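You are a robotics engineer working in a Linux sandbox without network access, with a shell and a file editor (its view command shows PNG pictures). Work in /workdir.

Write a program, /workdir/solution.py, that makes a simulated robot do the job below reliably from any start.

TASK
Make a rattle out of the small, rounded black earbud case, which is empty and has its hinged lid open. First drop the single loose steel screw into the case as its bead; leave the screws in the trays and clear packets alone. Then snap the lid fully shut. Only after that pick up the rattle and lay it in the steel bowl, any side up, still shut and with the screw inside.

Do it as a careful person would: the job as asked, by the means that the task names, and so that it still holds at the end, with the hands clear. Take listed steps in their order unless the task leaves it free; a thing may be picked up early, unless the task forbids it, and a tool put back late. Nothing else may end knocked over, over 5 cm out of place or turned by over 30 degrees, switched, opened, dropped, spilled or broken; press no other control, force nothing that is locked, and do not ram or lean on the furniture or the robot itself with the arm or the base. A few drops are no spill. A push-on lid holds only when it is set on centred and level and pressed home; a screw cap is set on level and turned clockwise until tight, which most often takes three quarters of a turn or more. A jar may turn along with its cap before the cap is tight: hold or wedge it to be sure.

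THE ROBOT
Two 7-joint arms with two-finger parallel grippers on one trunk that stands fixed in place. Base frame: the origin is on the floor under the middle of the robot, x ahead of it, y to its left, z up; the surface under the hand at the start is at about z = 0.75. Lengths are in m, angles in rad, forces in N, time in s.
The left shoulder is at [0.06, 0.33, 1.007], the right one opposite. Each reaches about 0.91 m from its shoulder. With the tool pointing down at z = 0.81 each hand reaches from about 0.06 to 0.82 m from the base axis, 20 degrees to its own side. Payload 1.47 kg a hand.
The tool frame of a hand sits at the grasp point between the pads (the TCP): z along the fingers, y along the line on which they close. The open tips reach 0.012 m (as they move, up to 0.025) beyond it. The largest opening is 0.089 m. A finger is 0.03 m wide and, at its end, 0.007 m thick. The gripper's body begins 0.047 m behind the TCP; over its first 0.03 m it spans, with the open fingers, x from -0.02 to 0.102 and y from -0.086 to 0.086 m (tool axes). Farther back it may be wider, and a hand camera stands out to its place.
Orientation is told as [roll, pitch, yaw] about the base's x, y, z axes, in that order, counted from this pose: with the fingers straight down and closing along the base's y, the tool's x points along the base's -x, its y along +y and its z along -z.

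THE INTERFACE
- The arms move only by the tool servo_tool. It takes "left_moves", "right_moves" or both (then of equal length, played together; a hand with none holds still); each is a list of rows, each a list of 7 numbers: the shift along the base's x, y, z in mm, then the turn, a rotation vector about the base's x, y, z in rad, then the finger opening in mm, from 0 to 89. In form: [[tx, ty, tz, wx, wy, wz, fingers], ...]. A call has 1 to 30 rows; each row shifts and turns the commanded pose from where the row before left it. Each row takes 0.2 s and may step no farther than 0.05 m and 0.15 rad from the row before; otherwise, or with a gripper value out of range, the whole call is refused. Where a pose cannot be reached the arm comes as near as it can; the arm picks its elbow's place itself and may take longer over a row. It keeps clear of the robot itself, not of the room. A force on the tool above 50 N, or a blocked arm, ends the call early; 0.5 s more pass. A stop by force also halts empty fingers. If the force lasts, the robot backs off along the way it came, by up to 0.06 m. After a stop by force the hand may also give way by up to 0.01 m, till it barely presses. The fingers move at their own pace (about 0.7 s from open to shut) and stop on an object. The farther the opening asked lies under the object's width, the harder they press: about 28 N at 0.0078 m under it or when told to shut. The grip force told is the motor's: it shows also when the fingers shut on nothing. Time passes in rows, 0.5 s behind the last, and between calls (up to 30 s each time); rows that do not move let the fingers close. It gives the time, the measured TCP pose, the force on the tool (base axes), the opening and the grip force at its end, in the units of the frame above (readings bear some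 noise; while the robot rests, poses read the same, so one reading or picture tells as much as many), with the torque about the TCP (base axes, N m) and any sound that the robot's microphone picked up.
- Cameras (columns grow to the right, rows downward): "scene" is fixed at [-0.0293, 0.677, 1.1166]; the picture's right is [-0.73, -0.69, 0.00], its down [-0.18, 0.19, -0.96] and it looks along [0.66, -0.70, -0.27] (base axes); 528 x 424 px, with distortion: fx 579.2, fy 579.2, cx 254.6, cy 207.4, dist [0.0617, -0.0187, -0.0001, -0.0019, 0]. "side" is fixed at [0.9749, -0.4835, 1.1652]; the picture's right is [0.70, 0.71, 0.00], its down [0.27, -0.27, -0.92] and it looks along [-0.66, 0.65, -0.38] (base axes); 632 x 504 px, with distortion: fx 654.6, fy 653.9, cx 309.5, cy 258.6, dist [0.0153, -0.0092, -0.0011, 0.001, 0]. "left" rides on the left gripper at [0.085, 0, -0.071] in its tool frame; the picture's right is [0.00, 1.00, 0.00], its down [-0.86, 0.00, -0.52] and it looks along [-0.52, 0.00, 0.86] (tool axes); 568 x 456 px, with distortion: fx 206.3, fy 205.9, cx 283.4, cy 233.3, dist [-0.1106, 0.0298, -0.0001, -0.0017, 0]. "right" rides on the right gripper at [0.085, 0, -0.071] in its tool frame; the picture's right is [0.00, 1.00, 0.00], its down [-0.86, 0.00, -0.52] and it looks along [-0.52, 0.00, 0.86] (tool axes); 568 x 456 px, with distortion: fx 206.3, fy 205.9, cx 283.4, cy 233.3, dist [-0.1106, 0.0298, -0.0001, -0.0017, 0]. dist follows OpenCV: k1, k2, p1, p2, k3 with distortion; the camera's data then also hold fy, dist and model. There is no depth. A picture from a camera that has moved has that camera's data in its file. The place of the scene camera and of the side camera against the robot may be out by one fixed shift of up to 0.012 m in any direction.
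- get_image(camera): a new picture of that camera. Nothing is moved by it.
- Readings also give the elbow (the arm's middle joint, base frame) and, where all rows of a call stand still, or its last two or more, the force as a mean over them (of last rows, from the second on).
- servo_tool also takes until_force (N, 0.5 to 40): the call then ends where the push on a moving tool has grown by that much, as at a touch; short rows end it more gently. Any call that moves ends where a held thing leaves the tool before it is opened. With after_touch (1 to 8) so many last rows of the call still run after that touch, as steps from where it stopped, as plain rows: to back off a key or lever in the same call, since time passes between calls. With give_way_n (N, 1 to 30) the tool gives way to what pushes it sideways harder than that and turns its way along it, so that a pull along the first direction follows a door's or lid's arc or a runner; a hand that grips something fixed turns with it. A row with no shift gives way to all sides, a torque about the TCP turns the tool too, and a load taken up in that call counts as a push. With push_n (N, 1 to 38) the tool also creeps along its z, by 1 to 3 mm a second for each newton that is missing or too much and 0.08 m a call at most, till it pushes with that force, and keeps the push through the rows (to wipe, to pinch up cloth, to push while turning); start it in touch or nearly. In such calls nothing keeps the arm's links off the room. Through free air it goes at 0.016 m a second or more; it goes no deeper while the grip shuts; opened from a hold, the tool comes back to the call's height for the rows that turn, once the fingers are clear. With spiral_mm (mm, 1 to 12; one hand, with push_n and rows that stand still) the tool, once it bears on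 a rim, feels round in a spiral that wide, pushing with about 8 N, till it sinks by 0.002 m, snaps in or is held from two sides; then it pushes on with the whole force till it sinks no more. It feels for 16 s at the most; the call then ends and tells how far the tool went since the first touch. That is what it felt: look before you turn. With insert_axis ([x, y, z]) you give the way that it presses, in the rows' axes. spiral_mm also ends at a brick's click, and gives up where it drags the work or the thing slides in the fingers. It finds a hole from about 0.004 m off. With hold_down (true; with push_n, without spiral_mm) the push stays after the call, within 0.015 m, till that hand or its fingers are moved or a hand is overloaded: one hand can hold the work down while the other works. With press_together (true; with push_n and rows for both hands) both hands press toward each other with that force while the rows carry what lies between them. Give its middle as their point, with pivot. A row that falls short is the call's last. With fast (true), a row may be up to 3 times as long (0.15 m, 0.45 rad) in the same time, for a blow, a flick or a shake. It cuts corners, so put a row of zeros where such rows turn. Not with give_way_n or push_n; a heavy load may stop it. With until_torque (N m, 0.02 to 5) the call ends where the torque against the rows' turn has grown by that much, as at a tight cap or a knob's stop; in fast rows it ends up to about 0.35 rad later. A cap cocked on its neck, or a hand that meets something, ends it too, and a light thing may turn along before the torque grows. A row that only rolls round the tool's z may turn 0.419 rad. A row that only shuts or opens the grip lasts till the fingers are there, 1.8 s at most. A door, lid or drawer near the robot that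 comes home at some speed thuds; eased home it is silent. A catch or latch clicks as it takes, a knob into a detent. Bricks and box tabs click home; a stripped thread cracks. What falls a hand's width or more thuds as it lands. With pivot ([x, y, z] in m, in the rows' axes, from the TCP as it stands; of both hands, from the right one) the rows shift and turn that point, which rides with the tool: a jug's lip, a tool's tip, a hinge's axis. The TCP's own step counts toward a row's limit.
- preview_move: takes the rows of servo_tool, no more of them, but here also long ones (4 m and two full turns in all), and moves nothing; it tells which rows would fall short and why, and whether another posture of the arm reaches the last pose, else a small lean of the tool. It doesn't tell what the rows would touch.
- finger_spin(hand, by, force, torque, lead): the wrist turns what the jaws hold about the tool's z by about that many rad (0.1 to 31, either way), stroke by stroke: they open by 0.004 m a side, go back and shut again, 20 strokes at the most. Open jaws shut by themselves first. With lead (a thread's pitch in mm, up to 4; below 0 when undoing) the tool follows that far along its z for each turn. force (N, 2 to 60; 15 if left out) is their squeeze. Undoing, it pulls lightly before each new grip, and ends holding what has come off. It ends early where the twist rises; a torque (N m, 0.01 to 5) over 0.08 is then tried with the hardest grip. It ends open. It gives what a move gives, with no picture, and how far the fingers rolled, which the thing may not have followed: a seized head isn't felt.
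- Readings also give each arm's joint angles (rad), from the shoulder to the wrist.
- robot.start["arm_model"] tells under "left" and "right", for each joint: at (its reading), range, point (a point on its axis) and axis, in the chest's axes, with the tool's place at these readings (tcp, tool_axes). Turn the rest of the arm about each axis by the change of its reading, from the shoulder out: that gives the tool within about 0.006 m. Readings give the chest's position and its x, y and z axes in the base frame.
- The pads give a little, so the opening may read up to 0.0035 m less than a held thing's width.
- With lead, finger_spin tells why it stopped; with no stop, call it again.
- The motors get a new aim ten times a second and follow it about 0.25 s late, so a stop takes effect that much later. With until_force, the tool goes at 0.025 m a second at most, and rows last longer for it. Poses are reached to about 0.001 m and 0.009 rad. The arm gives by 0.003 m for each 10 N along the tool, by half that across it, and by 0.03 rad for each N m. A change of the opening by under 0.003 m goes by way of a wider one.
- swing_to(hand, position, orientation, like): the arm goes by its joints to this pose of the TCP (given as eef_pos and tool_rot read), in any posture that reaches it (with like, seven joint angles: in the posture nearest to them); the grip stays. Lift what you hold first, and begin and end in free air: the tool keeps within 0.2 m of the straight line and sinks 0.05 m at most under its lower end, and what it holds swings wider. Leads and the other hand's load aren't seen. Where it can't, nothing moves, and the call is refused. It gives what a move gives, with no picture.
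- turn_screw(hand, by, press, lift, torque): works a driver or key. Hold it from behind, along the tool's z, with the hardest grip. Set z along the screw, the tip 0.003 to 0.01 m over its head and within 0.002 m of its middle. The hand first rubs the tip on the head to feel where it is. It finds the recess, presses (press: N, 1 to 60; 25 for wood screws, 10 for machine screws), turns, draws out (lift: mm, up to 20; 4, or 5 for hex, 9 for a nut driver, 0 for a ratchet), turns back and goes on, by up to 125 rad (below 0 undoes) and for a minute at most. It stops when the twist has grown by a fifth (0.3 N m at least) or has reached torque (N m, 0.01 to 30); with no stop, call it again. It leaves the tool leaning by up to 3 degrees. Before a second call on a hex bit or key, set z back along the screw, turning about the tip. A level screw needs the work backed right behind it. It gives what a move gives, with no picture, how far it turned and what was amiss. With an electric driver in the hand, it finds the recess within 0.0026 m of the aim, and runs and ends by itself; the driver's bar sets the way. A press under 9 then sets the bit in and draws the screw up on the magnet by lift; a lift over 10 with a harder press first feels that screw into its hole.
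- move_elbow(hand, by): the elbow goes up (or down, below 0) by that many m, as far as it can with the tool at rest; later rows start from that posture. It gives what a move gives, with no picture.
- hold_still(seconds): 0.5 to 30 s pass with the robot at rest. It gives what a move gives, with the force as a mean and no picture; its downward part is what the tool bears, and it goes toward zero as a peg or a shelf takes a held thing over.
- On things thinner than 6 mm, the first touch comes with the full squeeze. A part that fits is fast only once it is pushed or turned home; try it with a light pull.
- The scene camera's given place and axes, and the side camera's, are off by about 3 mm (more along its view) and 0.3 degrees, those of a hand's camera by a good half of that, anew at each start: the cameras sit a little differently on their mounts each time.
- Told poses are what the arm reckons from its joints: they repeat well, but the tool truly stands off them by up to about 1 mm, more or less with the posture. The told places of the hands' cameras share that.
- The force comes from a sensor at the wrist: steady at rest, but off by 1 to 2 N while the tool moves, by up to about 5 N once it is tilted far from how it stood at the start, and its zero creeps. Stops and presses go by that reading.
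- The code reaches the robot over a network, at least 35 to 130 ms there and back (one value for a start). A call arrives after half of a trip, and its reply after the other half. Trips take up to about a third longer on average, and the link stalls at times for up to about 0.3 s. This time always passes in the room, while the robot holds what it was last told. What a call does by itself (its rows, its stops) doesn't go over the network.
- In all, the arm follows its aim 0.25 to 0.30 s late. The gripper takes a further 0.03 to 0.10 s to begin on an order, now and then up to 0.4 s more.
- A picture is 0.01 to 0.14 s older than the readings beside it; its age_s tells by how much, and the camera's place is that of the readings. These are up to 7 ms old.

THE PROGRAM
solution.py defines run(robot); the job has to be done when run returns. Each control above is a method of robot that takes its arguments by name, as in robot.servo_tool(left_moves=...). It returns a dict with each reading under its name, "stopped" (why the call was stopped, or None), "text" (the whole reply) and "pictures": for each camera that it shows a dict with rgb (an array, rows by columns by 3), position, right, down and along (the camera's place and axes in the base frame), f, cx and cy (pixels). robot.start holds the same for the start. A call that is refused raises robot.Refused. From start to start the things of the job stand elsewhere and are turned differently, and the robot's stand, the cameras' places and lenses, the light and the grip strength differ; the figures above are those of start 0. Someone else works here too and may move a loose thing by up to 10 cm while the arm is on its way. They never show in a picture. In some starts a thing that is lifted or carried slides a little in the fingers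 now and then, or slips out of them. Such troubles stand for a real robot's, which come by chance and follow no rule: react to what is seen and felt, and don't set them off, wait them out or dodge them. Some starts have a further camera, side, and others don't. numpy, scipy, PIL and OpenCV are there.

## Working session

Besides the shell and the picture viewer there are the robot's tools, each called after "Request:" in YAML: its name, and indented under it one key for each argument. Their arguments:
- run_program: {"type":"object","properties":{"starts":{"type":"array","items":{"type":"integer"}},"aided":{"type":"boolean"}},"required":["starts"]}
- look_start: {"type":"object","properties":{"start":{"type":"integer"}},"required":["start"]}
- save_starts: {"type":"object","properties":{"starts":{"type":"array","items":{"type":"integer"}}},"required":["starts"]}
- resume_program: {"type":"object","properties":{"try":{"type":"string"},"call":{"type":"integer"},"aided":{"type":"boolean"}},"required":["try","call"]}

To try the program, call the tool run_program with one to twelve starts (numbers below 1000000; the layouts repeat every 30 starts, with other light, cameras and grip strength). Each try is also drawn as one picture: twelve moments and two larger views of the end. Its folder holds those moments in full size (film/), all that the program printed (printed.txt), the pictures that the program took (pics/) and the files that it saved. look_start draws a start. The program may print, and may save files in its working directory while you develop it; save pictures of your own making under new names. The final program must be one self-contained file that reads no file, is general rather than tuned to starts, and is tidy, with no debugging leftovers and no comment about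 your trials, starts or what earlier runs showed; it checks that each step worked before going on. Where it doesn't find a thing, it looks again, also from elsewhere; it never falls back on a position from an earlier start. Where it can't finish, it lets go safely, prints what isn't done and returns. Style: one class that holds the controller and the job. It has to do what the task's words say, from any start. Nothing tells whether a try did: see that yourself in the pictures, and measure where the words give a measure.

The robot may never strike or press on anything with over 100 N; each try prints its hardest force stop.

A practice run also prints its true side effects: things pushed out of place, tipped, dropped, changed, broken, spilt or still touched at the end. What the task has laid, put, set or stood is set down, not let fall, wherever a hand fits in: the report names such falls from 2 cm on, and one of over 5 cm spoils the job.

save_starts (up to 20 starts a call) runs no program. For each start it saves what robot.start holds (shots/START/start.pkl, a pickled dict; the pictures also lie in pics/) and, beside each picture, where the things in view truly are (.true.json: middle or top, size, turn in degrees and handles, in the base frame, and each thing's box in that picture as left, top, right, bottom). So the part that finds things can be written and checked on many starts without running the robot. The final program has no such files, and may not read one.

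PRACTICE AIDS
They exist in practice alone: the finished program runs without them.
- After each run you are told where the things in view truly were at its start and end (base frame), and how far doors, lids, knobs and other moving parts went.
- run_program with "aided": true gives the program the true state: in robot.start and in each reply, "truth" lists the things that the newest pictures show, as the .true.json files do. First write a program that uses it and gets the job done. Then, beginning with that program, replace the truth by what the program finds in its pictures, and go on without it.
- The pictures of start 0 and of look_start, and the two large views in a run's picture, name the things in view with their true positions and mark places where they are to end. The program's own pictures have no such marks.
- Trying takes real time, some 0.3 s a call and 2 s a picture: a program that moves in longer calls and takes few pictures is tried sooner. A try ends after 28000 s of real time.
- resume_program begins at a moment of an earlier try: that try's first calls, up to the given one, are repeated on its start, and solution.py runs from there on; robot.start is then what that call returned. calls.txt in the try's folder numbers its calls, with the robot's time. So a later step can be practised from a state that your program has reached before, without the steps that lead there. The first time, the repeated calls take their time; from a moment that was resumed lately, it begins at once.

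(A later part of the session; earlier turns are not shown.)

```bash
cd /workdir; cat > truth.py <<'E'
import json,glob,pickle
def truth(i):
    T={}
    for f in glob.glob(f'shots/{i}/pics/*.true.json'):
        for t in json.load(open(f))['things']:
            T.setdefault(t['name'],t)
    return T
def start(i): return pickle.load(open(f'shots/{i}/start.pkl','rb'))
if __name__=='__main__':
  for i in range(30):
    T=truth(i); s=start(i)
    print(i, list(s['pictures']), s['left_eef_pos'], s['right_eef_pos'], s['left_tool_rot'], s['right_tool_rot'])
    for n,t in T.items():
        print('   ',n,{k:v for k,v in t.items() if k not in('name','box','moves','shut_open')})
E
python3 truth.py
```

```text
0 ['scene', 'right', 'left', 'side'] [0.3713, 0.125, 1.0824] [0.4028, -0.2273, 1.073] [-0.002, 0.0, 0.0] [0.0, 0.0, 0.0]
    screw {'centre': [0.532, 0.034, 0.752], 'size': [0.018, 0.006, 0.005], 'yaw': 43.0, 'tilt': 5, 'foot_top_z': [0.749, 0.755]}
    earbud case {'centre': [0.599, -0.117, 0.76], 'size': [0.056, 0.042, 0.015], 'yaw': -42.0, 'tilt': 2, 'foot_top_z': [0.752, 0.769]}
    earbud case lid {'centre': [0.62, -0.094, 0.789], 'handles': [[0.622, -0.094, 0.809]], 'axis': [-0.74, 0.67, 0.03], 'pivot': [0.613, -0.101, 0.768], 'now': 100.0}
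    steel bowl {'centre': [0.59, 0.33, 0.773], 'size': [0.12, 0.117, 0.046], 'yaw': 149.0, 'tilt': 0, 'foot_top_z': [0.75, 0.796]}
    blanking plate {'centre': [0.654, 0.024, 0.768], 'size': [0.058, 0.027, 0.006], 'yaw': 180.0, 'tilt': 142, 'foot_top_z': [0.75, 0.786]}
    black phone {'centre': [0.699, -0.149, 0.759], 'size': [0.072, 0.152, 0.009], 'yaw': -71.0, 'tilt': 1, 'foot_top_z': [0.753, 0.764]}
1 ['scene', 'right', 'left', 'side'] [0.4445, 0.1278, 1.031] [0.4153, -0.2046, 1.0613] [0.0, 0.0, 0.0] [-0.002, -0.002, -0.002]
    screw {'centre': [0.35, 0.04, 0.752], 'size': [0.018, 0.006, 0.005], 'yaw': -75.0, 'tilt': 5, 'foot_top_z': [0.749, 0.755]}
    earbud case {'centre': [0.499, -0.067, 0.76], 'size': [0.056, 0.042, 0.015], 'yaw': -42.0, 'tilt': 2, 'foot_top_z': [0.752, 0.769]}
    earbud case lid {'centre': [0.52, -0.044, 0.789], 'handles': [[0.522, -0.044, 0.809]], 'axis': [-0.74, 0.67, 0.03], 'pivot': [0.513, -0.051, 0.768], 'now': 100.0}
    steel bowl {'centre': [0.392, 0.191, 0.773], 'size': [0.12, 0.117, 0.046], 'yaw': 43.0, 'tilt': 0, 'foot_top_z': [0.75, 0.796]}
    blanking plate {'centre': [0.554, 0.074, 0.768], 'size': [0.058, 0.027, 0.006], 'yaw': 180.0, 'tilt': 142, 'foot_top_z': [0.75, 0.786]}
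    green bottle cap {'centre': [0.591, 0.012, 0.762], 'size': [0.031, 0.03, 0.011], 'yaw': -90.0, 'tilt': 0, 'foot_top_z': [0.756, 0.767]}
    fennel sachet {'centre': [0.605, 0.011, 0.754], 'corners': [[0.645, -0.024, 0.754], [0.645, 0.046, 0.754], [0.564, 0.046, 0.754], [0.564, -0.024, 0.754]], 'top_z': 0.755, 'own_corners': [[0.564, 0.046, 0.754], [0.564, -0.024, 0.754], [0.645, -0.024, 0.754], [0.645, 0.046, 0.754]], 'lies_open': 1.0}
    socket insert {'centre': [0.671, 0.072, 0.76], 'size': [0.056, 0.054, 0.016], 'yaw': 7.0, 'tilt': 180, 'foot_top_z': [0.752, 0.768]}
    black phone {'centre': [0.599, -0.099, 0.759], 'size': [0.072, 0.152, 0.009], 'yaw': -71.0, 'tilt': 1, 'foot_top_z': [0.753, 0.764]}
    jute sacking {'centre': [0.624, -0.294, 0.76], 'corners': [[0.849, -0.536, 0.754], [0.746, -0.027, 0.754], [0.422, -0.065, 0.753], [0.519, -0.596, 0.752]], 'top_z': 0.796, 'own_corners': [[0.422, -0.065, 0.753], [0.519, -0.596, 0.752], [0.849, -0.536, 0.754], [0.746, -0.027, 0.754]], 'lies_open': 0.7}
    small oil bottle {'centre': [0.703, -0.054, 0.765], 'size': [0.031, 0.021, 0.055], 'yaw': 111.0, 'tilt': 89, 'foot_top_z': [0.752, 0.778]}
2 ['scene', 'right', 'left', 'side'] [0.4438, 0.1307, 1.0125] [0.4282, -0.2788, 1.0396] [0.0, 0.0, 0.0] [0.0, 0.0, 0.0]
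    screw {'centre': [0.379, 0.029, 0.752], 'size': [0.018, 0.006, 0.005], 'yaw': 18.0, 'tilt': 5, 'foot_top_z': [0.749, 0.755]}
    earbud case {'centre': [0.549, -0.117, 0.76], 'size': [0.056, 0.042, 0.015], 'yaw': -42.0, 'tilt': 2, 'foot_top_z': [0.752, 0.769]}
    earbud case lid {'centre': [0.57, -0.094, 0.789], 'handles': [[0.572, -0.094, 0.809]], 'axis': [-0.74, 0.67, 0.03], 'pivot': [0.563, -0.101, 0.768], 'now': 100.0}
    steel bowl {'centre': [0.482, 0.218, 0.773], 'size': [0.12, 0.117, 0.046], 'yaw': -146.0, 'tilt': 0, 'foot_top_z': [0.75, 0.796]}
    blanking plate {'centre': [0.604, 0.024, 0.768], 'size': [0.058, 0.027, 0.006], 'yaw': 180.0, 'tilt': 142, 'foot_top_z': [0.75, 0.786]}
    green bottle cap {'centre': [0.641, -0.038, 0.762], 'size': [0.031, 0.03, 0.011], 'yaw': -90.0, 'tilt': 0, 'foot_top_z': [0.756, 0.767]}
    fennel sachet {'centre': [0.655, -0.039, 0.754], 'corners': [[0.695, -0.074, 0.754], [0.695, -0.004, 0.754], [0.614, -0.004, 0.754], [0.614, -0.074, 0.754]], 'top_z': 0.755, 'own_corners': [[0.614, -0.004, 0.754], [0.614, -0.074, 0.754], [0.695, -0.074, 0.754], [0.695, -0.004, 0.754]], 'lies_open': 1.0}
    jute sacking {'centre': [0.674, -0.344, 0.76], 'corners': [[0.899, -0.586, 0.754], [0.796, -0.077, 0.754], [0.472, -0.115, 0.753], [0.569, -0.646, 0.752]], 'top_z': 0.796, 'own_corners': [[0.472, -0.115, 0.753], [0.569, -0.646, 0.752], [0.899, -0.586, 0.754], [0.796, -0.077, 0.754]], 'lies_open': 0.7}
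    black phone {'centre': [0.649, -0.149, 0.759], 'size': [0.072, 0.152, 0.009], 'yaw': -71.0, 'tilt': 1, 'foot_top_z': [0.753, 0.764]}
    socket insert {'centre': [0.721, 0.022, 0.76], 'size': [0.056, 0.054, 0.016], 'yaw': 7.0, 'tilt': 180, 'foot_top_z': [0.752, 0.768]}
    piano switch rocker {'centre': [0.779, 0.223, 0.771], 'handles': [[0.777, 0.231, 0.773]], 'axis': [-0.97, -0.26, 0.0], 'pivot': [0.779, 0.223, 0.769], 'now': 0.0}
3 ['scene', 'right', 'left', 'side'] [0.4426, 0.1361, 1.0374] [0.4155, -0.203, 1.014] [0.0, 0.0, 0.0] [0.0, 0.0, 0.0]
    screw {'centre': [0.58, 0.004, 0.752], 'size': [0.018, 0.006, 0.005], 'yaw': 98.0, 'tilt': 5, 'foot_top_z': [0.749, 0.755]}
    earbud case {'centre': [0.549, -0.067, 0.76], 'size': [0.056, 0.042, 0.015], 'yaw': -42.0, 'tilt': 2, 'foot_top_z': [0.752, 0.769]}
    earbud case lid {'centre': [0.57, -0.044, 0.789], 'handles': [[0.572, -0.044, 0.809]], 'axis': [-0.74, 0.67, 0.03], 'pivot': [0.563, -0.051, 0.768], 'now': 100.0}
    steel bowl {'centre': [0.439, 0.16, 0.773], 'size': [0.12, 0.117, 0.046], 'yaw': -106.0, 'tilt': 0, 'foot_top_z': [0.75, 0.796]}
    blanking plate {'centre': [0.604, 0.074, 0.768], 'size': [0.058, 0.027, 0.006], 'yaw': 180.0, 'tilt': 142, 'foot_top_z': [0.75, 0.786]}
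    green bottle cap {'centre': [0.641, 0.012, 0.762], 'size': [0.031, 0.03, 0.011], 'yaw': -90.0, 'tilt': 0, 'foot_top_z': [0.756, 0.767]}
    black phone {'centre': [0.649, -0.099, 0.759], 'size': [0.072, 0.152, 0.009], 'yaw': -71.0, 'tilt': 1, 'foot_top_z': [0.753, 0.764]}
    jute sacking {'centre': [0.674, -0.294, 0.76], 'corners': [[0.899, -0.536, 0.754], [0.796, -0.027, 0.754], [0.472, -0.065, 0.753], [0.569, -0.596, 0.752]], 'top_z': 0.796, 'own_corners': [[0.472, -0.065, 0.753], [0.569, -0.596, 0.752], [0.899, -0.536, 0.754], [0.796, -0.027, 0.754]], 'lies_open': 0.7}
    fennel sachet {'centre': [0.655, 0.011, 0.754], 'corners': [[0.695, -0.024, 0.754], [0.695, 0.046, 0.754], [0.614, 0.046, 0.754], [0.614, -0.024, 0.754]], 'top_z': 0.755, 'own_corners': [[0.614, 0.046, 0.754], [0.614, -0.024, 0.754], [0.695, -0.024, 0.754], [0.695, 0.046, 0.754]], 'lies_open': 1.0}
    socket insert {'centre': [0.721, 0.072, 0.76], 'size': [0.056, 0.054, 0.016], 'yaw': 7.0, 'tilt': 180, 'foot_top_z': [0.752, 0.768]}
    small oil bottle {'centre': [0.753, -0.054, 0.765], 'size': [0.031, 0.021, 0.055], 'yaw': 111.0, 'tilt': 89, 'foot_top_z': [0.752, 0.778]}
4 ['scene', 'right', 'left', 'side'] [0.4876, 0.1186, 1.017] [0.4138, -0.2065, 1.0318] [0.0, 0.0, 0.0] [0.0, 0.0, 0.0]
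    screw {'centre': [0.442, 0.001, 0.752], 'size': [0.018, 0.006, 0.005], 'yaw': -125.0, 'tilt': 5, 'foot_top_z': [0.749, 0.755]}
    earbud case {'centre': [0.549, -0.117, 0.76], 'size': [0.056, 0.042, 0.015], 'yaw': -42.0, 'tilt': 2, 'foot_top_z': [0.752, 0.769]}
    earbud case lid {'centre': [0.57, -0.094, 0.789], 'handles': [[0.572, -0.094, 0.809]], 'axis': [-0.74, 0.67, 0.03], 'pivot': [0.563, -0.101, 0.768], 'now': 100.0}
    steel bowl {'centre': [0.431, 0.157, 0.773], 'size': [0.12, 0.117, 0.046], 'yaw': 179.0, 'tilt': 0, 'foot_top_z': [0.75, 0.796]}
    blanking plate {'centre': [0.604, 0.024, 0.768], 'size': [0.058, 0.027, 0.006], 'yaw': 180.0, 'tilt': 142, 'foot_top_z': [0.75, 0.786]}
    green bottle cap {'centre': [0.641, -0.038, 0.762], 'size': [0.031, 0.03, 0.011], 'yaw': -90.0, 'tilt': 0, 'foot_top_z': [0.756, 0.767]}
    fennel sachet {'centre': [0.655, -0.039, 0.754], 'corners': [[0.695, -0.074, 0.754], [0.695, -0.004, 0.754], [0.614, -0.004, 0.754], [0.614, -0.074, 0.754]], 'top_z': 0.755, 'own_corners': [[0.614, -0.004, 0.754], [0.614, -0.074, 0.754], [0.695, -0.074, 0.754], [0.695, -0.004, 0.754]], 'lies_open': 1.0}
    socket insert {'centre': [0.721, 0.022, 0.76], 'size': [0.056, 0.054, 0.016], 'yaw': 7.0, 'tilt': 180, 'foot_top_z': [0.752, 0.768]}
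    black phone {'centre': [0.649, -0.149, 0.759], 'size': [0.072, 0.152, 0.009], 'yaw': -71.0, 'tilt': 1, 'foot_top_z': [0.753, 0.764]}
    piano switch rocker {'centre': [0.779, 0.223, 0.771], 'handles': [[0.777, 0.231, 0.773]], 'axis': [-0.97, -0.26, 0.0], 'pivot': [0.779, 0.223, 0.769], 'now': 0.0}
    jute sacking {'centre': [0.674, -0.344, 0.76], 'corners': [[0.899, -0.586, 0.754], [0.796, -0.077, 0.754], [0.472, -0.115, 0.753], [0.569, -0.646, 0.752]], 'top_z': 0.796, 'own_corners': [[0.472, -0.115, 0.753], [0.569, -0.646, 0.752], [0.899, -0.586, 0.754], [0.796, -0.077, 0.754]], 'lies_open': 0.7}
5 ['scene', 'right', 'left', 'side'] [0.4534, 0.0943, 1.0296] [0.3995, -0.2324, 1.0618] [0.0, 0.0, 0.0] [-0.002, 0.0, 0.0]
    screw {'centre': [0.35, 0.082, 0.752], 'size': [0.018, 0.006, 0.005], 'yaw': -8.0, 'tilt': 5, 'foot_top_z': [0.749, 0.755]}
    earbud case {'centre': [0.499, -0.167, 0.76], 'size': [0.056, 0.042, 0.015], 'yaw': -42.0, 'tilt': 2, 'foot_top_z': [0.752, 0.769]}
    earbud case lid {'centre': [0.52, -0.144, 0.789], 'handles': [[0.522, -0.144, 0.809]], 'axis': [-0.74, 0.67, 0.03], 'pivot': [0.513, -0.151, 0.768], 'now': 100.0}
    steel bowl {'centre': [0.445, 0.21, 0.773], 'size': [0.12, 0.117, 0.046], 'yaw': -86.0, 'tilt': 0, 'foot_top_z': [0.75, 0.796]}
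    blanking plate {'centre': [0.554, -0.026, 0.768], 'size': [0.058, 0.027, 0.006], 'yaw': 180.0, 'tilt': 142, 'foot_top_z': [0.75, 0.786]}
    green bottle cap {'centre': [0.591, -0.088, 0.762], 'size': [0.031, 0.03, 0.011], 'yaw': -90.0, 'tilt': 0, 'foot_top_z': [0.756, 0.767]}
    fennel sachet {'centre': [0.605, -0.089, 0.754], 'corners': [[0.645, -0.124, 0.754], [0.645, -0.054, 0.754], [0.564, -0.054, 0.754], [0.564, -0.124, 0.754]], 'top_z': 0.755, 'own_corners': [[0.564, -0.054, 0.754], [0.564, -0.124, 0.754], [0.645, -0.124, 0.754], [0.645, -0.054, 0.754]], 'lies_open': 1.0}
    black phone {'centre': [0.599, -0.199, 0.759], 'size': [0.072, 0.152, 0.009], 'yaw': -71.0, 'tilt': 1, 'foot_top_z': [0.753, 0.764]}
    socket insert {'centre': [0.671, -0.028, 0.76], 'size': [0.056, 0.054, 0.016], 'yaw': 7.0, 'tilt': 180, 'foot_top_z': [0.752, 0.768]}
    piano switch rocker {'centre': [0.729, 0.173, 0.771], 'handles': [[0.727, 0.181, 0.773]], 'axis': [-0.97, -0.26, 0.0], 'pivot': [0.729, 0.173, 0.769], 'now': 0.0}
    wrapped piano switch {'centre': [0.729, 0.173, 0.761], 'size': [0.058, 0.027, 0.017], 'yaw': 105.0, 'tilt': 0, 'foot_top_z': [0.752, 0.77]}
6 ['scene', 'right', 'left', 'side'] [0.3856, 0.0676, 1.0781] [0.4737, -0.4317, 1.005] [0.0, 0.0, 0.0] [0.0, 0.0, 0.0]
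    screw {'centre': [0.394, -0.306, 0.752], 'size': [0.018, 0.006, 0.005], 'yaw': 65.0, 'tilt': 5, 'foot_top_z': [0.749, 0.755]}
    earbud case {'centre': [0.549, -0.167, 0.76], 'size': [0.056, 0.042, 0.015], 'yaw': -42.0, 'tilt': 2, 'foot_top_z': [0.752, 0.769]}
    earbud case lid {'centre': [0.57, -0.144, 0.789], 'handles': [[0.572, -0.144, 0.809]], 'axis': [-0.74, 0.67, 0.03], 'pivot': [0.563, -0.151, 0.768], 'now': 100.0}
    steel bowl {'centre': [0.554, 0.101, 0.773], 'size': [0.12, 0.117, 0.046], 'yaw': -26.0, 'tilt': 0, 'foot_top_z': [0.75, 0.796]}
    jute sacking {'centre': [0.674, -0.394, 0.76], 'corners': [[0.899, -0.636, 0.754], [0.796, -0.127, 0.754], [0.472, -0.165, 0.753], [0.568, -0.696, 0.752]], 'top_z': 0.796, 'own_corners': [[0.472, -0.165, 0.753], [0.568, -0.696, 0.752], [0.899, -0.636, 0.754], [0.796, -0.127, 0.754]], 'lies_open': 0.7}
    black phone {'centre': [0.649, -0.199, 0.759], 'size': [0.072, 0.152, 0.009], 'yaw': -71.0, 'tilt': 1, 'foot_top_z': [0.753, 0.764]}
    blanking plate {'centre': [0.604, -0.026, 0.768], 'size': [0.058, 0.027, 0.006], 'yaw': 180.0, 'tilt': 142, 'foot_top_z': [0.75, 0.786]}
    green bottle cap {'centre': [0.641, -0.088, 0.762], 'size': [0.031, 0.03, 0.011], 'yaw': -90.0, 'tilt': 0, 'foot_top_z': [0.756, 0.767]}
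    fennel sachet {'centre': [0.655, -0.089, 0.754], 'corners': [[0.695, -0.124, 0.754], [0.695, -0.054, 0.754], [0.614, -0.054, 0.754], [0.614, -0.124, 0.754]], 'top_z': 0.755, 'own_corners': [[0.614, -0.054, 0.754], [0.614, -0.124, 0.754], [0.695, -0.124, 0.754], [0.695, -0.054, 0.754]], 'lies_open': 1.0}
7 ['scene', 'right', 'left', 'side'] [0.3791, 0.0975, 1.0621] [0.4278, -0.1764, 1.0635] [0.0, 0.0, -0.002] [-0.002, -0.002, -0.002]
    screw {'centre': [0.465, 0.048, 0.752], 'size': [0.018, 0.006, 0.005], 'yaw': 177.0, 'tilt': 5, 'foot_top_z': [0.749, 0.755]}
    earbud case {'centre': [0.499, -0.117, 0.76], 'size': [0.056, 0.042, 0.015], 'yaw': -42.0, 'tilt': 2, 'foot_top_z': [0.752, 0.769]}
    earbud case lid {'centre': [0.52, -0.094, 0.789], 'handles': [[0.522, -0.094, 0.809]], 'axis': [-0.74, 0.67, 0.03], 'pivot': [0.513, -0.101, 0.768], 'now': 100.0}
    steel bowl {'centre': [0.501, 0.288, 0.773], 'size': [0.12, 0.117, 0.046], 'yaw': 126.0, 'tilt': 0, 'foot_top_z': [0.75, 0.796]}
    blanking plate {'centre': [0.554, 0.024, 0.768], 'size': [0.058, 0.027, 0.006], 'yaw': 180.0, 'tilt': 142, 'foot_top_z': [0.75, 0.786]}
    black phone {'centre': [0.599, -0.149, 0.759], 'size': [0.072, 0.152, 0.009], 'yaw': -71.0, 'tilt': 1, 'foot_top_z': [0.753, 0.764]}
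    green bottle cap {'centre': [0.591, -0.038, 0.762], 'size': [0.031, 0.03, 0.011], 'yaw': -90.0, 'tilt': 0, 'foot_top_z': [0.756, 0.767]}
    fennel sachet {'centre': [0.605, -0.039, 0.754], 'corners': [[0.645, -0.074, 0.754], [0.645, -0.004, 0.754], [0.564, -0.004, 0.754], [0.564, -0.074, 0.754]], 'top_z': 0.755, 'own_corners': [[0.564, -0.004, 0.754], [0.564, -0.074, 0.754], [0.645, -0.074, 0.754], [0.645, -0.004, 0.754]], 'lies_open': 1.0}
    jute sacking {'centre': [0.624, -0.344, 0.76], 'corners': [[0.849, -0.586, 0.754], [0.746, -0.077, 0.754], [0.422, -0.115, 0.753], [0.519, -0.646, 0.752]], 'top_z': 0.796, 'own_corners': [[0.422, -0.115, 0.753], [0.519, -0.646, 0.752], [0.849, -0.586, 0.754], [0.746, -0.077, 0.754]], 'lies_open': 0.7}
    small oil bottle {'centre': [0.703, -0.104, 0.765], 'size': [0.031, 0.021, 0.055], 'yaw': 111.0, 'tilt': 89, 'foot_top_z': [0.752, 0.778]}
    socket insert {'centre': [0.671, 0.022, 0.76], 'size': [0.056, 0.054, 0.016], 'yaw': 7.0, 'tilt': 180, 'foot_top_z': [0.752, 0.768]}
8 ['scene', 'right', 'left', 'side'] [0.4596, 0.0532, 1.0221] [0.4002, -0.2333, 1.0896] [0.0, 0.0, 0.0] [0.0, -0.003, -0.002]
    screw {'centre': [0.418, -0.042, 0.752], 'size': [0.018, 0.006, 0.005], 'yaw': 180.0, 'tilt': 5, 'foot_top_z': [0.749, 0.755]}
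    earbud case {'centre': [0.499, -0.167, 0.76], 'size': [0.056, 0.042, 0.015], 'yaw': -42.0, 'tilt': 2, 'foot_top_z': [0.752, 0.769]}
    earbud case lid {'centre': [0.52, -0.144, 0.789], 'handles': [[0.522, -0.144, 0.809]], 'axis': [-0.74, 0.67, 0.03], 'pivot': [0.513, -0.151, 0.768], 'now': 100.0}
< truncated lines 94-261 >
...te sacking {'centre': [0.724, -0.344, 0.76], 'corners': [[0.949, -0.586, 0.754], [0.846, -0.077, 0.754], [0.522, -0.115, 0.753], [0.619, -0.646, 0.752]], 'top_z': 0.796, 'own_corners': [[0.522, -0.115, 0.753], [0.619, -0.646, 0.752], [0.949, -0.586, 0.754], [0.846, -0.077, 0.754]], 'lies_open': 0.7}
    green bottle cap {'centre': [0.691, -0.038, 0.762], 'size': [0.031, 0.03, 0.011], 'yaw': -90.0, 'tilt': 0, 'foot_top_z': [0.756, 0.767]}
    fennel sachet {'centre': [0.705, -0.039, 0.754], 'corners': [[0.745, -0.074, 0.754], [0.745, -0.004, 0.754], [0.664, -0.004, 0.754], [0.664, -0.074, 0.754]], 'top_z': 0.755, 'own_corners': [[0.664, -0.004, 0.754], [0.664, -0.074, 0.754], [0.745, -0.074, 0.754], [0.745, -0.004, 0.754]], 'lies_open': 1.0}
23 ['scene', 'right', 'left', 'side'] [0.4387, 0.2424, 1.0551] [0.4229, -0.1881, 1.018] [0.0, 0.0, 0.0] [0.0, 0.0, 0.0]
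    screw {'centre': [0.364, 0.206, 0.752], 'size': [0.018, 0.006, 0.005], 'yaw': 84.0, 'tilt': 5, 'foot_top_z': [0.749, 0.755]}
    earbud case {'centre': [0.499, -0.067, 0.76], 'size': [0.056, 0.042, 0.015], 'yaw': -42.0, 'tilt': 2, 'foot_top_z': [0.752, 0.769]}
    earbud case lid {'centre': [0.52, -0.044, 0.789], 'handles': [[0.522, -0.044, 0.809]], 'axis': [-0.74, 0.67, 0.03], 'pivot': [0.513, -0.051, 0.768], 'now': 100.0}
    steel bowl {'centre': [0.509, 0.224, 0.773], 'size': [0.12, 0.117, 0.046], 'yaw': -22.0, 'tilt': 0, 'foot_top_z': [0.75, 0.796]}
    black phone {'centre': [0.599, -0.099, 0.759], 'size': [0.072, 0.152, 0.009], 'yaw': -71.0, 'tilt': 1, 'foot_top_z': [0.753, 0.764]}
    jute sacking {'centre': [0.624, -0.294, 0.76], 'corners': [[0.849, -0.536, 0.754], [0.746, -0.027, 0.754], [0.422, -0.065, 0.753], [0.519, -0.596, 0.752]], 'top_z': 0.796, 'own_corners': [[0.422, -0.065, 0.753], [0.519, -0.596, 0.752], [0.849, -0.536, 0.754], [0.746, -0.027, 0.754]], 'lies_open': 0.7}
    blanking plate {'centre': [0.554, 0.074, 0.768], 'size': [0.058, 0.027, 0.006], 'yaw': 180.0, 'tilt': 142, 'foot_top_z': [0.75, 0.786]}
    green bottle cap {'centre': [0.591, 0.012, 0.762], 'size': [0.031, 0.03, 0.011], 'yaw': -90.0, 'tilt': 0, 'foot_top_z': [0.756, 0.767]}
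    fennel sachet {'centre': [0.605, 0.011, 0.754], 'corners': [[0.645, -0.024, 0.754], [0.645, 0.046, 0.754], [0.564, 0.046, 0.754], [0.564, -0.024, 0.754]], 'top_z': 0.755, 'own_corners': [[0.564, 0.046, 0.754], [0.564, -0.024, 0.754], [0.645, -0.024, 0.754], [0.645, 0.046, 0.754]], 'lies_open': 1.0}
    small oil bottle {'centre': [0.703, -0.054, 0.765], 'size': [0.031, 0.021, 0.055], 'yaw': 111.0, 'tilt': 89, 'foot_top_z': [0.752, 0.778]}
    piano switch rocker {'centre': [0.729, 0.273, 0.771], 'handles': [[0.727, 0.281, 0.773]], 'axis': [-0.97, -0.26, 0.0], 'pivot': [0.729, 0.273, 0.769], 'now': 0.0}
24 ['scene', 'right', 'left', 'side'] [0.433, 0.1633, 1.0205] [0.5986, -0.2908, 0.9861] [0.0, 0.0, 0.0] [0.0, 0.0, 0.0]
    screw {'centre': [0.409, 0.035, 0.752], 'size': [0.018, 0.006, 0.005], 'yaw': -110.0, 'tilt': 5, 'foot_top_z': [0.749, 0.755]}
    earbud case {'centre': [0.499, -0.117, 0.76], 'size': [0.056, 0.042, 0.015], 'yaw': -42.0, 'tilt': 2, 'foot_top_z': [0.752, 0.769]}
    earbud case lid {'centre': [0.52, -0.094, 0.789], 'handles': [[0.522, -0.094, 0.809]], 'axis': [-0.74, 0.67, 0.03], 'pivot': [0.513, -0.101, 0.768], 'now': 100.0}
    steel bowl {'centre': [0.412, 0.298, 0.773], 'size': [0.12, 0.117, 0.046], 'yaw': -179.0, 'tilt': 0, 'foot_top_z': [0.75, 0.796]}
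    jute sacking {'centre': [0.624, -0.344, 0.76], 'corners': [[0.849, -0.586, 0.754], [0.746, -0.077, 0.754], [0.422, -0.115, 0.753], [0.519, -0.646, 0.752]], 'top_z': 0.796, 'own_corners': [[0.422, -0.115, 0.753], [0.519, -0.646, 0.752], [0.849, -0.586, 0.754], [0.746, -0.077, 0.754]], 'lies_open': 0.7}
    black phone {'centre': [0.599, -0.149, 0.759], 'size': [0.072, 0.152, 0.009], 'yaw': -71.0, 'tilt': 1, 'foot_top_z': [0.753, 0.764]}
    small oil bottle {'centre': [0.703, -0.104, 0.765], 'size': [0.031, 0.021, 0.055], 'yaw': 111.0, 'tilt': 89, 'foot_top_z': [0.752, 0.778]}
    blanking plate {'centre': [0.554, 0.024, 0.768], 'size': [0.058, 0.027, 0.006], 'yaw': 180.0, 'tilt': 142, 'foot_top_z': [0.75, 0.786]}
    oil bottle cap {'centre': [0.724, -0.095, 0.766], 'size': [0.02, 0.02, 0.017], 'yaw': 111.0, 'tilt': 89, 'foot_top_z': [0.754, 0.777]}
    green bottle cap {'centre': [0.591, -0.038, 0.762], 'size': [0.031, 0.03, 0.011], 'yaw': -90.0, 'tilt': 0, 'foot_top_z': [0.756, 0.767]}
    fennel sachet {'centre': [0.605, -0.039, 0.754], 'corners': [[0.645, -0.074, 0.754], [0.645, -0.004, 0.754], [0.564, -0.004, 0.754], [0.564, -0.074, 0.754]], 'top_z': 0.755, 'own_corners': [[0.564, -0.004, 0.754], [0.564, -0.074, 0.754], [0.645, -0.074, 0.754], [0.645, -0.004, 0.754]], 'lies_open': 1.0}
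    pink string {'centre': [0.722, -0.059, 0.754], 'corners': [[0.776, -0.076, 0.754], [0.666, -0.058, 0.754], [0.666, -0.058, 0.754], [0.776, -0.076, 0.754]], 'top_z': 0.754}
25 ['scene', 'right', 'left', 'side'] [0.4329, 0.1635, 1.0307] [0.4383, -0.2209, 1.089] [0.0, 0.0, 0.0] [0.0, 0.0, 0.0]
    screw {'centre': [0.4, 0.044, 0.752], 'size': [0.018, 0.006, 0.005], 'yaw': -52.0, 'tilt': 5, 'foot_top_z': [0.749, 0.755]}
    earbud case {'centre': [0.549, -0.117, 0.76], 'size': [0.056, 0.042, 0.015], 'yaw': -42.0, 'tilt': 2, 'foot_top_z': [0.752, 0.769]}
    earbud case lid {'centre': [0.57, -0.094, 0.789], 'handles': [[0.572, -0.094, 0.809]], 'axis': [-0.74, 0.67, 0.03], 'pivot': [0.563, -0.101, 0.768], 'now': 100.0}
    steel bowl {'centre': [0.458, 0.249, 0.773], 'size': [0.12, 0.117, 0.046], 'yaw': 10.0, 'tilt': 0, 'foot_top_z': [0.75, 0.796]}
    blanking plate {'centre': [0.604, 0.024, 0.768], 'size': [0.058, 0.027, 0.006], 'yaw': 180.0, 'tilt': 142, 'foot_top_z': [0.75, 0.786]}
    green bottle cap {'centre': [0.641, -0.038, 0.762], 'size': [0.031, 0.03, 0.011], 'yaw': -90.0, 'tilt': 0, 'foot_top_z': [0.756, 0.767]}
    black phone {'centre': [0.649, -0.149, 0.759], 'size': [0.072, 0.152, 0.009], 'yaw': -71.0, 'tilt': 1, 'foot_top_z': [0.753, 0.764]}
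    fennel sachet {'centre': [0.655, -0.039, 0.754], 'corners': [[0.695, -0.074, 0.754], [0.695, -0.004, 0.754], [0.614, -0.004, 0.754], [0.614, -0.074, 0.754]], 'top_z': 0.755, 'own_corners': [[0.614, -0.004, 0.754], [0.614, -0.074, 0.754], [0.695, -0.074, 0.754], [0.695, -0.004, 0.754]], 'lies_open': 1.0}
    socket insert {'centre': [0.721, 0.022, 0.76], 'size': [0.056, 0.054, 0.016], 'yaw': 7.0, 'tilt': 180, 'foot_top_z': [0.752, 0.768]}
    jute sacking {'centre': [0.674, -0.344, 0.76], 'corners': [[0.899, -0.586, 0.754], [0.796, -0.077, 0.754], [0.472, -0.115, 0.753], [0.569, -0.646, 0.752]], 'top_z': 0.796, 'own_corners': [[0.472, -0.115, 0.753], [0.569, -0.646, 0.752], [0.899, -0.586, 0.754], [0.796, -0.077, 0.754]], 'lies_open': 0.7}
    piano switch rocker {'centre': [0.779, 0.223, 0.771], 'handles': [[0.777, 0.231, 0.773]], 'axis': [-0.97, -0.26, 0.0], 'pivot': [0.779, 0.223, 0.769], 'now': 0.0}
26 ['scene', 'right', 'left', 'side'] [0.4392, 0.1462, 1.0465] [0.483, -0.2292, 1.0051] [0.0, -0.002, -0.001] [0.0, 0.0, -0.002]
    screw {'centre': [0.54, -0.033, 0.752], 'size': [0.018, 0.006, 0.005], 'yaw': 125.0, 'tilt': 5, 'foot_top_z': [0.749, 0.755]}
    earbud case {'centre': [0.599, -0.117, 0.76], 'size': [0.056, 0.042, 0.015], 'yaw': -42.0, 'tilt': 2, 'foot_top_z': [0.752, 0.769]}
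    earbud case lid {'centre': [0.62, -0.094, 0.789], 'handles': [[0.622, -0.094, 0.809]], 'axis': [-0.74, 0.67, 0.03], 'pivot': [0.613, -0.101, 0.768], 'now': 100.0}
    steel bowl {'centre': [0.598, 0.29, 0.773], 'size': [0.12, 0.117, 0.046], 'yaw': -110.0, 'tilt': 0, 'foot_top_z': [0.75, 0.796]}
    black phone {'centre': [0.699, -0.149, 0.759], 'size': [0.072, 0.152, 0.009], 'yaw': -71.0, 'tilt': 1, 'foot_top_z': [0.753, 0.764]}
    jute sacking {'centre': [0.724, -0.344, 0.76], 'corners': [[0.949, -0.586, 0.754], [0.846, -0.077, 0.754], [0.522, -0.115, 0.753], [0.619, -0.646, 0.752]], 'top_z': 0.796, 'own_corners': [[0.522, -0.115, 0.753], [0.619, -0.646, 0.752], [0.949, -0.586, 0.754], [0.846, -0.077, 0.754]], 'lies_open': 0.7}
    green bottle cap {'centre': [0.691, -0.038, 0.762], 'size': [0.031, 0.03, 0.011], 'yaw': -90.0, 'tilt': 0, 'foot_top_z': [0.756, 0.767]}
    blanking plate {'centre': [0.654, 0.024, 0.768], 'size': [0.058, 0.027, 0.006], 'yaw': 180.0, 'tilt': 142, 'foot_top_z': [0.75, 0.786]}
    fennel sachet {'centre': [0.705, -0.039, 0.754], 'corners': [[0.745, -0.074, 0.754], [0.745, -0.004, 0.754], [0.664, -0.004, 0.754], [0.664, -0.074, 0.754]], 'top_z': 0.755, 'own_corners': [[0.664, -0.004, 0.754], [0.664, -0.074, 0.754], [0.745, -0.074, 0.754], [0.745, -0.004, 0.754]], 'lies_open': 1.0}
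    small oil bottle {'centre': [0.803, -0.104, 0.765], 'size': [0.031, 0.021, 0.055], 'yaw': 111.0, 'tilt': 89, 'foot_top_z': [0.752, 0.778]}
    oil bottle cap {'centre': [0.824, -0.095, 0.766], 'size': [0.02, 0.02, 0.017], 'yaw': 111.0, 'tilt': 89, 'foot_top_z': [0.754, 0.777]}
27 ['scene', 'right', 'left', 'side'] [0.4463, 0.1222, 0.993] [0.4254, -0.1824, 1.032] [0.0, 0.0, 0.0] [-0.002, 0.0, 0.0]
    screw {'centre': [0.587, 0.026, 0.752], 'size': [0.018, 0.006, 0.005], 'yaw': 3.0, 'tilt': 5, 'foot_top_z': [0.749, 0.755]}
    earbud case {'centre': [0.549, -0.067, 0.76], 'size': [0.056, 0.042, 0.015], 'yaw': -42.0, 'tilt': 2, 'foot_top_z': [0.752, 0.769]}
    earbud case lid {'centre': [0.57, -0.044, 0.789], 'handles': [[0.572, -0.044, 0.809]], 'axis': [-0.74, 0.67, 0.03], 'pivot': [0.563, -0.051, 0.768], 'now': 100.0}
    steel bowl {'centre': [0.449, 0.124, 0.773], 'size': [0.12, 0.117, 0.046], 'yaw': 129.0, 'tilt': 0, 'foot_top_z': [0.75, 0.796]}
    blanking plate {'centre': [0.604, 0.074, 0.768], 'size': [0.058, 0.027, 0.006], 'yaw': 180.0, 'tilt': 142, 'foot_top_z': [0.75, 0.786]}
    green bottle cap {'centre': [0.641, 0.012, 0.762], 'size': [0.031, 0.03, 0.011], 'yaw': -90.0, 'tilt': 0, 'foot_top_z': [0.756, 0.767]}
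    fennel sachet {'centre': [0.655, 0.011, 0.754], 'corners': [[0.695, -0.024, 0.754], [0.695, 0.046, 0.754], [0.614, 0.046, 0.754], [0.614, -0.024, 0.754]], 'top_z': 0.755, 'own_corners': [[0.614, 0.046, 0.754], [0.614, -0.024, 0.754], [0.695, -0.024, 0.754], [0.695, 0.046, 0.754]], 'lies_open': 1.0}
    black phone {'centre': [0.649, -0.099, 0.759], 'size': [0.072, 0.152, 0.009], 'yaw': -71.0, 'tilt': 1, 'foot_top_z': [0.753, 0.764]}
    socket insert {'centre': [0.721, 0.072, 0.76], 'size': [0.056, 0.054, 0.016], 'yaw': 7.0, 'tilt': 180, 'foot_top_z': [0.752, 0.768]}
    jute sacking {'centre': [0.674, -0.294, 0.76], 'corners': [[0.899, -0.536, 0.754], [0.796, -0.027, 0.754], [0.472, -0.065, 0.753], [0.569, -0.596, 0.752]], 'top_z': 0.796, 'own_corners': [[0.472, -0.065, 0.753], [0.569, -0.596, 0.752], [0.899, -0.536, 0.754], [0.796, -0.027, 0.754]], 'lies_open': 0.7}
    small oil bottle {'centre': [0.753, -0.054, 0.765], 'size': [0.031, 0.021, 0.055], 'yaw': 111.0, 'tilt': 89, 'foot_top_z': [0.752, 0.778]}
28 ['scene', 'right', 'left', 'side'] [0.4149, 0.2046, 1.0151] [0.4339, -0.1615, 1.0278] [0.0, 0.0, 0.0] [0.0, 0.0, 0.0]
    screw {'centre': [0.522, 0.189, 0.752], 'size': [0.018, 0.006, 0.005], 'yaw': 36.0, 'tilt': 5, 'foot_top_z': [0.749, 0.755]}
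    earbud case {'centre': [0.499, -0.117, 0.76], 'size': [0.056, 0.042, 0.015], 'yaw': -42.0, 'tilt': 2, 'foot_top_z': [0.752, 0.769]}
    earbud case lid {'centre': [0.52, -0.094, 0.789], 'handles': [[0.522, -0.094, 0.809]], 'axis': [-0.74, 0.67, 0.03], 'pivot': [0.513, -0.101, 0.768], 'now': 100.0}
    steel bowl {'centre': [0.506, 0.3, 0.773], 'size': [0.12, 0.117, 0.046], 'yaw': -99.0, 'tilt': 0, 'foot_top_z': [0.75, 0.796]}
    black phone {'centre': [0.599, -0.149, 0.759], 'size': [0.072, 0.152, 0.009], 'yaw': -71.0, 'tilt': 1, 'foot_top_z': [0.753, 0.764]}
    green bottle cap {'centre': [0.591, -0.038, 0.762], 'size': [0.031, 0.03, 0.011], 'yaw': -90.0, 'tilt': 0, 'foot_top_z': [0.756, 0.767]}
    blanking plate {'centre': [0.554, 0.024, 0.768], 'size': [0.058, 0.027, 0.006], 'yaw': 180.0, 'tilt': 142, 'foot_top_z': [0.75, 0.786]}
    fennel sachet {'centre': [0.605, -0.039, 0.754], 'corners': [[0.645, -0.074, 0.754], [0.645, -0.004, 0.754], [0.564, -0.004, 0.754], [0.564, -0.074, 0.754]], 'top_z': 0.755, 'own_corners': [[0.564, -0.004, 0.754], [0.564, -0.074, 0.754], [0.645, -0.074, 0.754], [0.645, -0.004, 0.754]], 'lies_open': 1.0}
    jute sacking {'centre': [0.624, -0.344, 0.76], 'corners': [[0.849, -0.586, 0.754], [0.746, -0.077, 0.754], [0.422, -0.115, 0.753], [0.519, -0.646, 0.752]], 'top_z': 0.796, 'own_corners': [[0.422, -0.115, 0.753], [0.519, -0.646, 0.752], [0.849, -0.586, 0.754], [0.746, -0.077, 0.754]], 'lies_open': 0.7}
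    small oil bottle {'centre': [0.703, -0.104, 0.765], 'size': [0.031, 0.021, 0.055], 'yaw': 111.0, 'tilt': 89, 'foot_top_z': [0.752, 0.778]}
    oil bottle cap {'centre': [0.724, -0.095, 0.766], 'size': [0.02, 0.02, 0.017], 'yaw': 111.0, 'tilt': 89, 'foot_top_z': [0.754, 0.777]}
29 ['scene', 'right', 'left', 'side'] [0.3782, 0.1017, 1.0772] [0.4288, -0.3385, 1.0558] [0.0, 0.001, 0.0] [0.0, 0.0, 0.0]
    screw {'centre': [0.467, 0.059, 0.752], 'size': [0.018, 0.006, 0.005], 'yaw': -114.0, 'tilt': 5, 'foot_top_z': [0.749, 0.755]}
    earbud case {'centre': [0.499, -0.167, 0.76], 'size': [0.056, 0.042, 0.015], 'yaw': -42.0, 'tilt': 2, 'foot_top_z': [0.752, 0.769]}
    earbud case lid {'centre': [0.52, -0.144, 0.789], 'handles': [[0.522, -0.144, 0.809]], 'axis': [-0.74, 0.67, 0.03], 'pivot': [0.513, -0.151, 0.768], 'now': 100.0}
    steel bowl {'centre': [0.498, 0.156, 0.773], 'size': [0.12, 0.117, 0.046], 'yaw': 17.0, 'tilt': 0, 'foot_top_z': [0.75, 0.796]}
    jute sacking {'centre': [0.624, -0.394, 0.76], 'corners': [[0.849, -0.636, 0.754], [0.746, -0.127, 0.754], [0.422, -0.165, 0.753], [0.518, -0.696, 0.752]], 'top_z': 0.796, 'own_corners': [[0.422, -0.165, 0.753], [0.518, -0.696, 0.752], [0.849, -0.636, 0.754], [0.746, -0.127, 0.754]], 'lies_open': 0.7}
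    black phone {'centre': [0.599, -0.199, 0.759], 'size': [0.072, 0.152, 0.009], 'yaw': -71.0, 'tilt': 1, 'foot_top_z': [0.753, 0.764]}
    blanking plate {'centre': [0.554, -0.026, 0.768], 'size': [0.058, 0.027, 0.006], 'yaw': 180.0, 'tilt': 142, 'foot_top_z': [0.75, 0.786]}
    green bottle cap {'centre': [0.591, -0.088, 0.762], 'size': [0.031, 0.03, 0.011], 'yaw': -90.0, 'tilt': 0, 'foot_top_z': [0.756, 0.767]}
    fennel sachet {'centre': [0.605, -0.089, 0.754], 'corners': [[0.645, -0.124, 0.754], [0.645, -0.054, 0.754], [0.564, -0.054, 0.754], [0.564, -0.124, 0.754]], 'top_z': 0.755, 'own_corners': [[0.564, -0.054, 0.754], [0.564, -0.124, 0.754], [0.645, -0.124, 0.754], [0.645, -0.054, 0.754]], 'lies_open': 1.0}
    small oil bottle {'centre': [0.703, -0.154, 0.765], 'size': [0.031, 0.021, 0.055], 'yaw': 111.0, 'tilt': 89, 'foot_top_z': [0.752, 0.778]}
```

```bash
cd /workdir; python3 -c "
from truth import *
for i in range(30):
    T=truth(i); s=start(i)
    c=T['earbud case']['centre']; sc=T['screw']['centre']; b=T['steel bowl']['centre']
    print(i,len(s['pictures']),'case',c,T['earbud case']['yaw'],T['earbud case lid']['now'],'screw',sc,T['screw']['yaw'],'rel',[round(sc[k]-c[k],3) for k in (0,1)],'bowl',b[:2],[round(b[k]-c[k],3) for k in (0,1)], s['pictures']['scene']['position'], s['pictures']['scene']['f'],s['pictures']['left']['f'],s['pictures']['left']['rgb'].shape)
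"
python3 - <<'E'
import cv2,numpy as np
for cam in ['scene','side','left','right']:
    ims=[]
    for i in range(12):
        im=cv2.imread(f'/workdir/shots/{i}/pics/000_{cam}.png')
        if im is None: im=np.zeros((400,500,3),np.uint8)
        im=cv2.resize(im,(500,400)); cv2.putText(im,str(i),(5,25),0,1,(0,255,255),2); ims.append(im)
    cv2.imwrite(f'/workdir/pics/m_{cam}.png',np.vstack([np.hstack(ims[k*4:k*4+4]) for k in range(3)]))
E
```

```text
0 4 case [0.599, -0.117, 0.76] -42.0 100.0 screw [0.532, 0.034, 0.752] 43.0 rel [-0.067, 0.151] bowl [0.59, 0.33] [-0.009, 0.447] [-0.0293  0.677   1.1166] 579.2 206.3 (456, 568, 3)
1 4 case [0.499, -0.067, 0.76] -42.0 100.0 screw [0.35, 0.04, 0.752] -75.0 rel [-0.149, 0.107] bowl [0.392, 0.191] [-0.107, 0.258] [-0.0896 -0.4203  1.3402] 573.5 206.3 (456, 568, 3)
2 4 case [0.549, -0.117, 0.76] -42.0 100.0 screw [0.379, 0.029, 0.752] 18.0 rel [-0.17, 0.146] bowl [0.482, 0.218] [-0.067, 0.335] [ 0.8095 -0.3394  1.4229] 509.4 206.3 (456, 568, 3)
3 4 case [0.549, -0.067, 0.76] -42.0 100.0 screw [0.58, 0.004, 0.752] 98.0 rel [0.031, 0.071] bowl [0.439, 0.16] [-0.11, 0.227] [0.9948 0.079  1.2974] 578.8 206.3 (456, 568, 3)
4 4 case [0.549, -0.117, 0.76] -42.0 100.0 screw [0.442, 0.001, 0.752] -125.0 rel [-0.107, 0.118] bowl [0.431, 0.157] [-0.118, 0.274] [0.9227 0.1234 1.4132] 579.2 206.3 (456, 568, 3)
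5 4 case [0.499, -0.167, 0.76] -42.0 100.0 screw [0.35, 0.082, 0.752] -8.0 rel [-0.149, 0.249] bowl [0.445, 0.21] [-0.054, 0.377] [ 0.7879 -0.164   1.5266] 496.0 206.3 (456, 568, 3)
6 4 case [0.549, -0.167, 0.76] -42.0 100.0 screw [0.394, -0.306, 0.752] 65.0 rel [-0.155, -0.139] bowl [0.554, 0.101] [0.005, 0.268] [ 0.9104 -0.0608  1.5058] 495.1 206.3 (456, 568, 3)
7 4 case [0.499, -0.117, 0.76] -42.0 100.0 screw [0.465, 0.048, 0.752] 177.0 rel [-0.034, 0.165] bowl [0.501, 0.288] [0.002, 0.405] [0.9327 0.127  1.4674] 579.2 206.3 (456, 568, 3)
8 4 case [0.499, -0.167, 0.76] -42.0 100.0 screw [0.418, -0.042, 0.752] 180.0 rel [-0.081, 0.125] bowl [0.453, 0.189] [-0.046, 0.356] [ 0.9826 -0.0736  1.3474] 579.2 206.3 (456, 568, 3)
9 4 case [0.549, -0.117, 0.76] -42.0 100.0 screw [0.441, -0.189, 0.752] -10.0 rel [-0.108, -0.072] bowl [0.552, 0.264] [0.003, 0.381] [-0.0044 -0.2905  1.4626] 579.2 206.3 (456, 568, 3)
10 4 case [0.499, -0.167, 0.76] -42.0 100.0 screw [0.46, -0.059, 0.752] -151.0 rel [-0.039, 0.108] bowl [0.482, 0.086] [-0.017, 0.253] [0.8629 0.1318 1.4104] 579.2 206.3 (456, 568, 3)
11 4 case [0.549, -0.117, 0.76] -42.0 100.0 screw [0.405, 0.152, 0.752] 158.0 rel [-0.144, 0.269] bowl [0.506, 0.234] [-0.043, 0.351] [0.919  0.3911 1.3763] 579.2 206.3 (456, 568, 3)
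12 4 case [0.549, -0.117, 0.76] -42.0 100.0 screw [0.386, 0.097, 0.752] -168.0 rel [-0.163, 0.214] bowl [0.489, 0.241] [-0.06, 0.358] [0.8379 0.5093 1.3236] 576.5 206.3 (456, 568, 3)
13 4 case [0.499, -0.166, 0.76] -42.0 100.0 screw [0.331, -0.21, 0.752] 168.0 rel [-0.168, -0.044] bowl [0.402, 0.052] [-0.097, 0.218] [ 0.9505 -0.3369  1.3212] 567.8 206.3 (456, 568, 3)
14 4 case [0.499, -0.067, 0.76] -42.0 100.0 screw [0.37, -0.014, 0.752] -167.0 rel [-0.129, 0.053] bowl [0.484, 0.393] [-0.015, 0.46] [1.0438 0.2966 1.3458] 475.9 206.3 (456, 568, 3)
15 4 case [0.549, -0.166, 0.76] -42.0 100.0 screw [0.381, 0.053, 0.752] 46.0 rel [-0.168, 0.219] bowl [0.547, 0.154] [-0.002, 0.32] [ 0.9029 -0.0965  1.5011] 531.5 206.3 (456, 568, 3)
16 4 case [0.599, -0.117, 0.76] -42.0 100.0 screw [0.614, -0.022, 0.752] -7.0 rel [0.015, 0.095] bowl [0.621, 0.185] [0.022, 0.302] [1.0749 0.3151 1.2924] 579.2 206.3 (456, 568, 3)
17 4 case [0.549, -0.067, 0.76] -42.0 100.0 screw [0.383, 0.22, 0.752] 52.0 rel [-0.166, 0.287] bowl [0.472, 0.304] [-0.077, 0.371] [0.8612 0.0361 1.5074] 523.9 206.3 (456, 568, 3)
18 4 case [0.549, -0.117, 0.76] -42.0 100.0 screw [0.41, -0.134, 0.752] 30.0 rel [-0.139, -0.017] bowl [0.553, 0.237] [0.004, 0.354] [ 0.8598 -0.4194  1.3781] 569.6 206.3 (456, 568, 3)
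19 4 case [0.549, -0.067, 0.76] -42.0 100.0 screw [0.416, 0.08, 0.752] -42.0 rel [-0.133, 0.147] bowl [0.479, 0.245] [-0.07, 0.312] [ 1.0277 -0.1423  1.3769] 579.2 206.3 (456, 568, 3)
20 4 case [0.599, -0.117, 0.76] -42.0 100.0 screw [0.574, 0.039, 0.752] 132.0 rel [-0.025, 0.156] bowl [0.495, 0.221] [-0.104, 0.338] [ 0.9031 -0.0745  1.5152] 531.9 206.3 (456, 568, 3)
21 4 case [0.499, -0.117, 0.76] -42.0 100.0 screw [0.391, -0.136, 0.752] 41.0 rel [-0.108, -0.019] bowl [0.424, 0.299] [-0.075, 0.416] [ 0.8175 -0.0621  1.528 ] 485.8 206.3 (456, 568, 3)
22 4 case [0.599, -0.117, 0.76] -42.0 100.0 screw [0.561, 0.021, 0.752] 179.0 rel [-0.038, 0.138] bowl [0.479, 0.311] [-0.12, 0.428] [ 1.0118 -0.1474  1.3986] 533.8 206.3 (456, 568, 3)
23 4 case [0.499, -0.067, 0.76] -42.0 100.0 screw [0.364, 0.206, 0.752] 84.0 rel [-0.135, 0.273] bowl [0.509, 0.224] [0.01, 0.291] [0.8307 0.0294 1.4698] 513.6 206.3 (456, 568, 3)
24 4 case [0.499, -0.117, 0.76] -42.0 100.0 screw [0.409, 0.035, 0.752] -110.0 rel [-0.09, 0.152] bowl [0.412, 0.298] [-0.087, 0.415] [ 1.0566 -0.2309  1.3345] 571.4 206.3 (456, 568, 3)
25 4 case [0.549, -0.117, 0.76] -42.0 100.0 screw [0.4, 0.044, 0.752] -52.0 rel [-0.149, 0.161] bowl [0.458, 0.249] [-0.091, 0.366] [0.8667 0.0064 1.5121] 547.5 206.3 (456, 568, 3)
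26 4 case [0.599, -0.117, 0.76] -42.0 100.0 screw [0.54, -0.033, 0.752] 125.0 rel [-0.059, 0.084] bowl [0.598, 0.29] [-0.001, 0.407] [1.0271 0.3946 1.3517] 550.5 206.3 (456, 568, 3)
27 4 case [0.549, -0.067, 0.76] -42.0 100.0 screw [0.587, 0.026, 0.752] 3.0 rel [0.038, 0.093] bowl [0.449, 0.124] [-0.1, 0.191] [ 0.9209 -0.2159  1.3421] 539.1 206.3 (456, 568, 3)
28 4 case [0.499, -0.117, 0.76] -42.0 100.0 screw [0.522, 0.189, 0.752] 36.0 rel [0.023, 0.306] bowl [0.506, 0.3] [0.007, 0.417] [0.7786 0.4141 1.5145] 502.7 206.3 (456, 568, 3)
29 4 case [0.499, -0.167, 0.76] -42.0 100.0 screw [0.467, 0.059, 0.752] -114.0 rel [-0.032, 0.226] bowl [0.498, 0.156] [-0.001, 0.323] [ 0.0866 -0.3921  1.5227] 547.8 206.3 (456, 568, 3)
```

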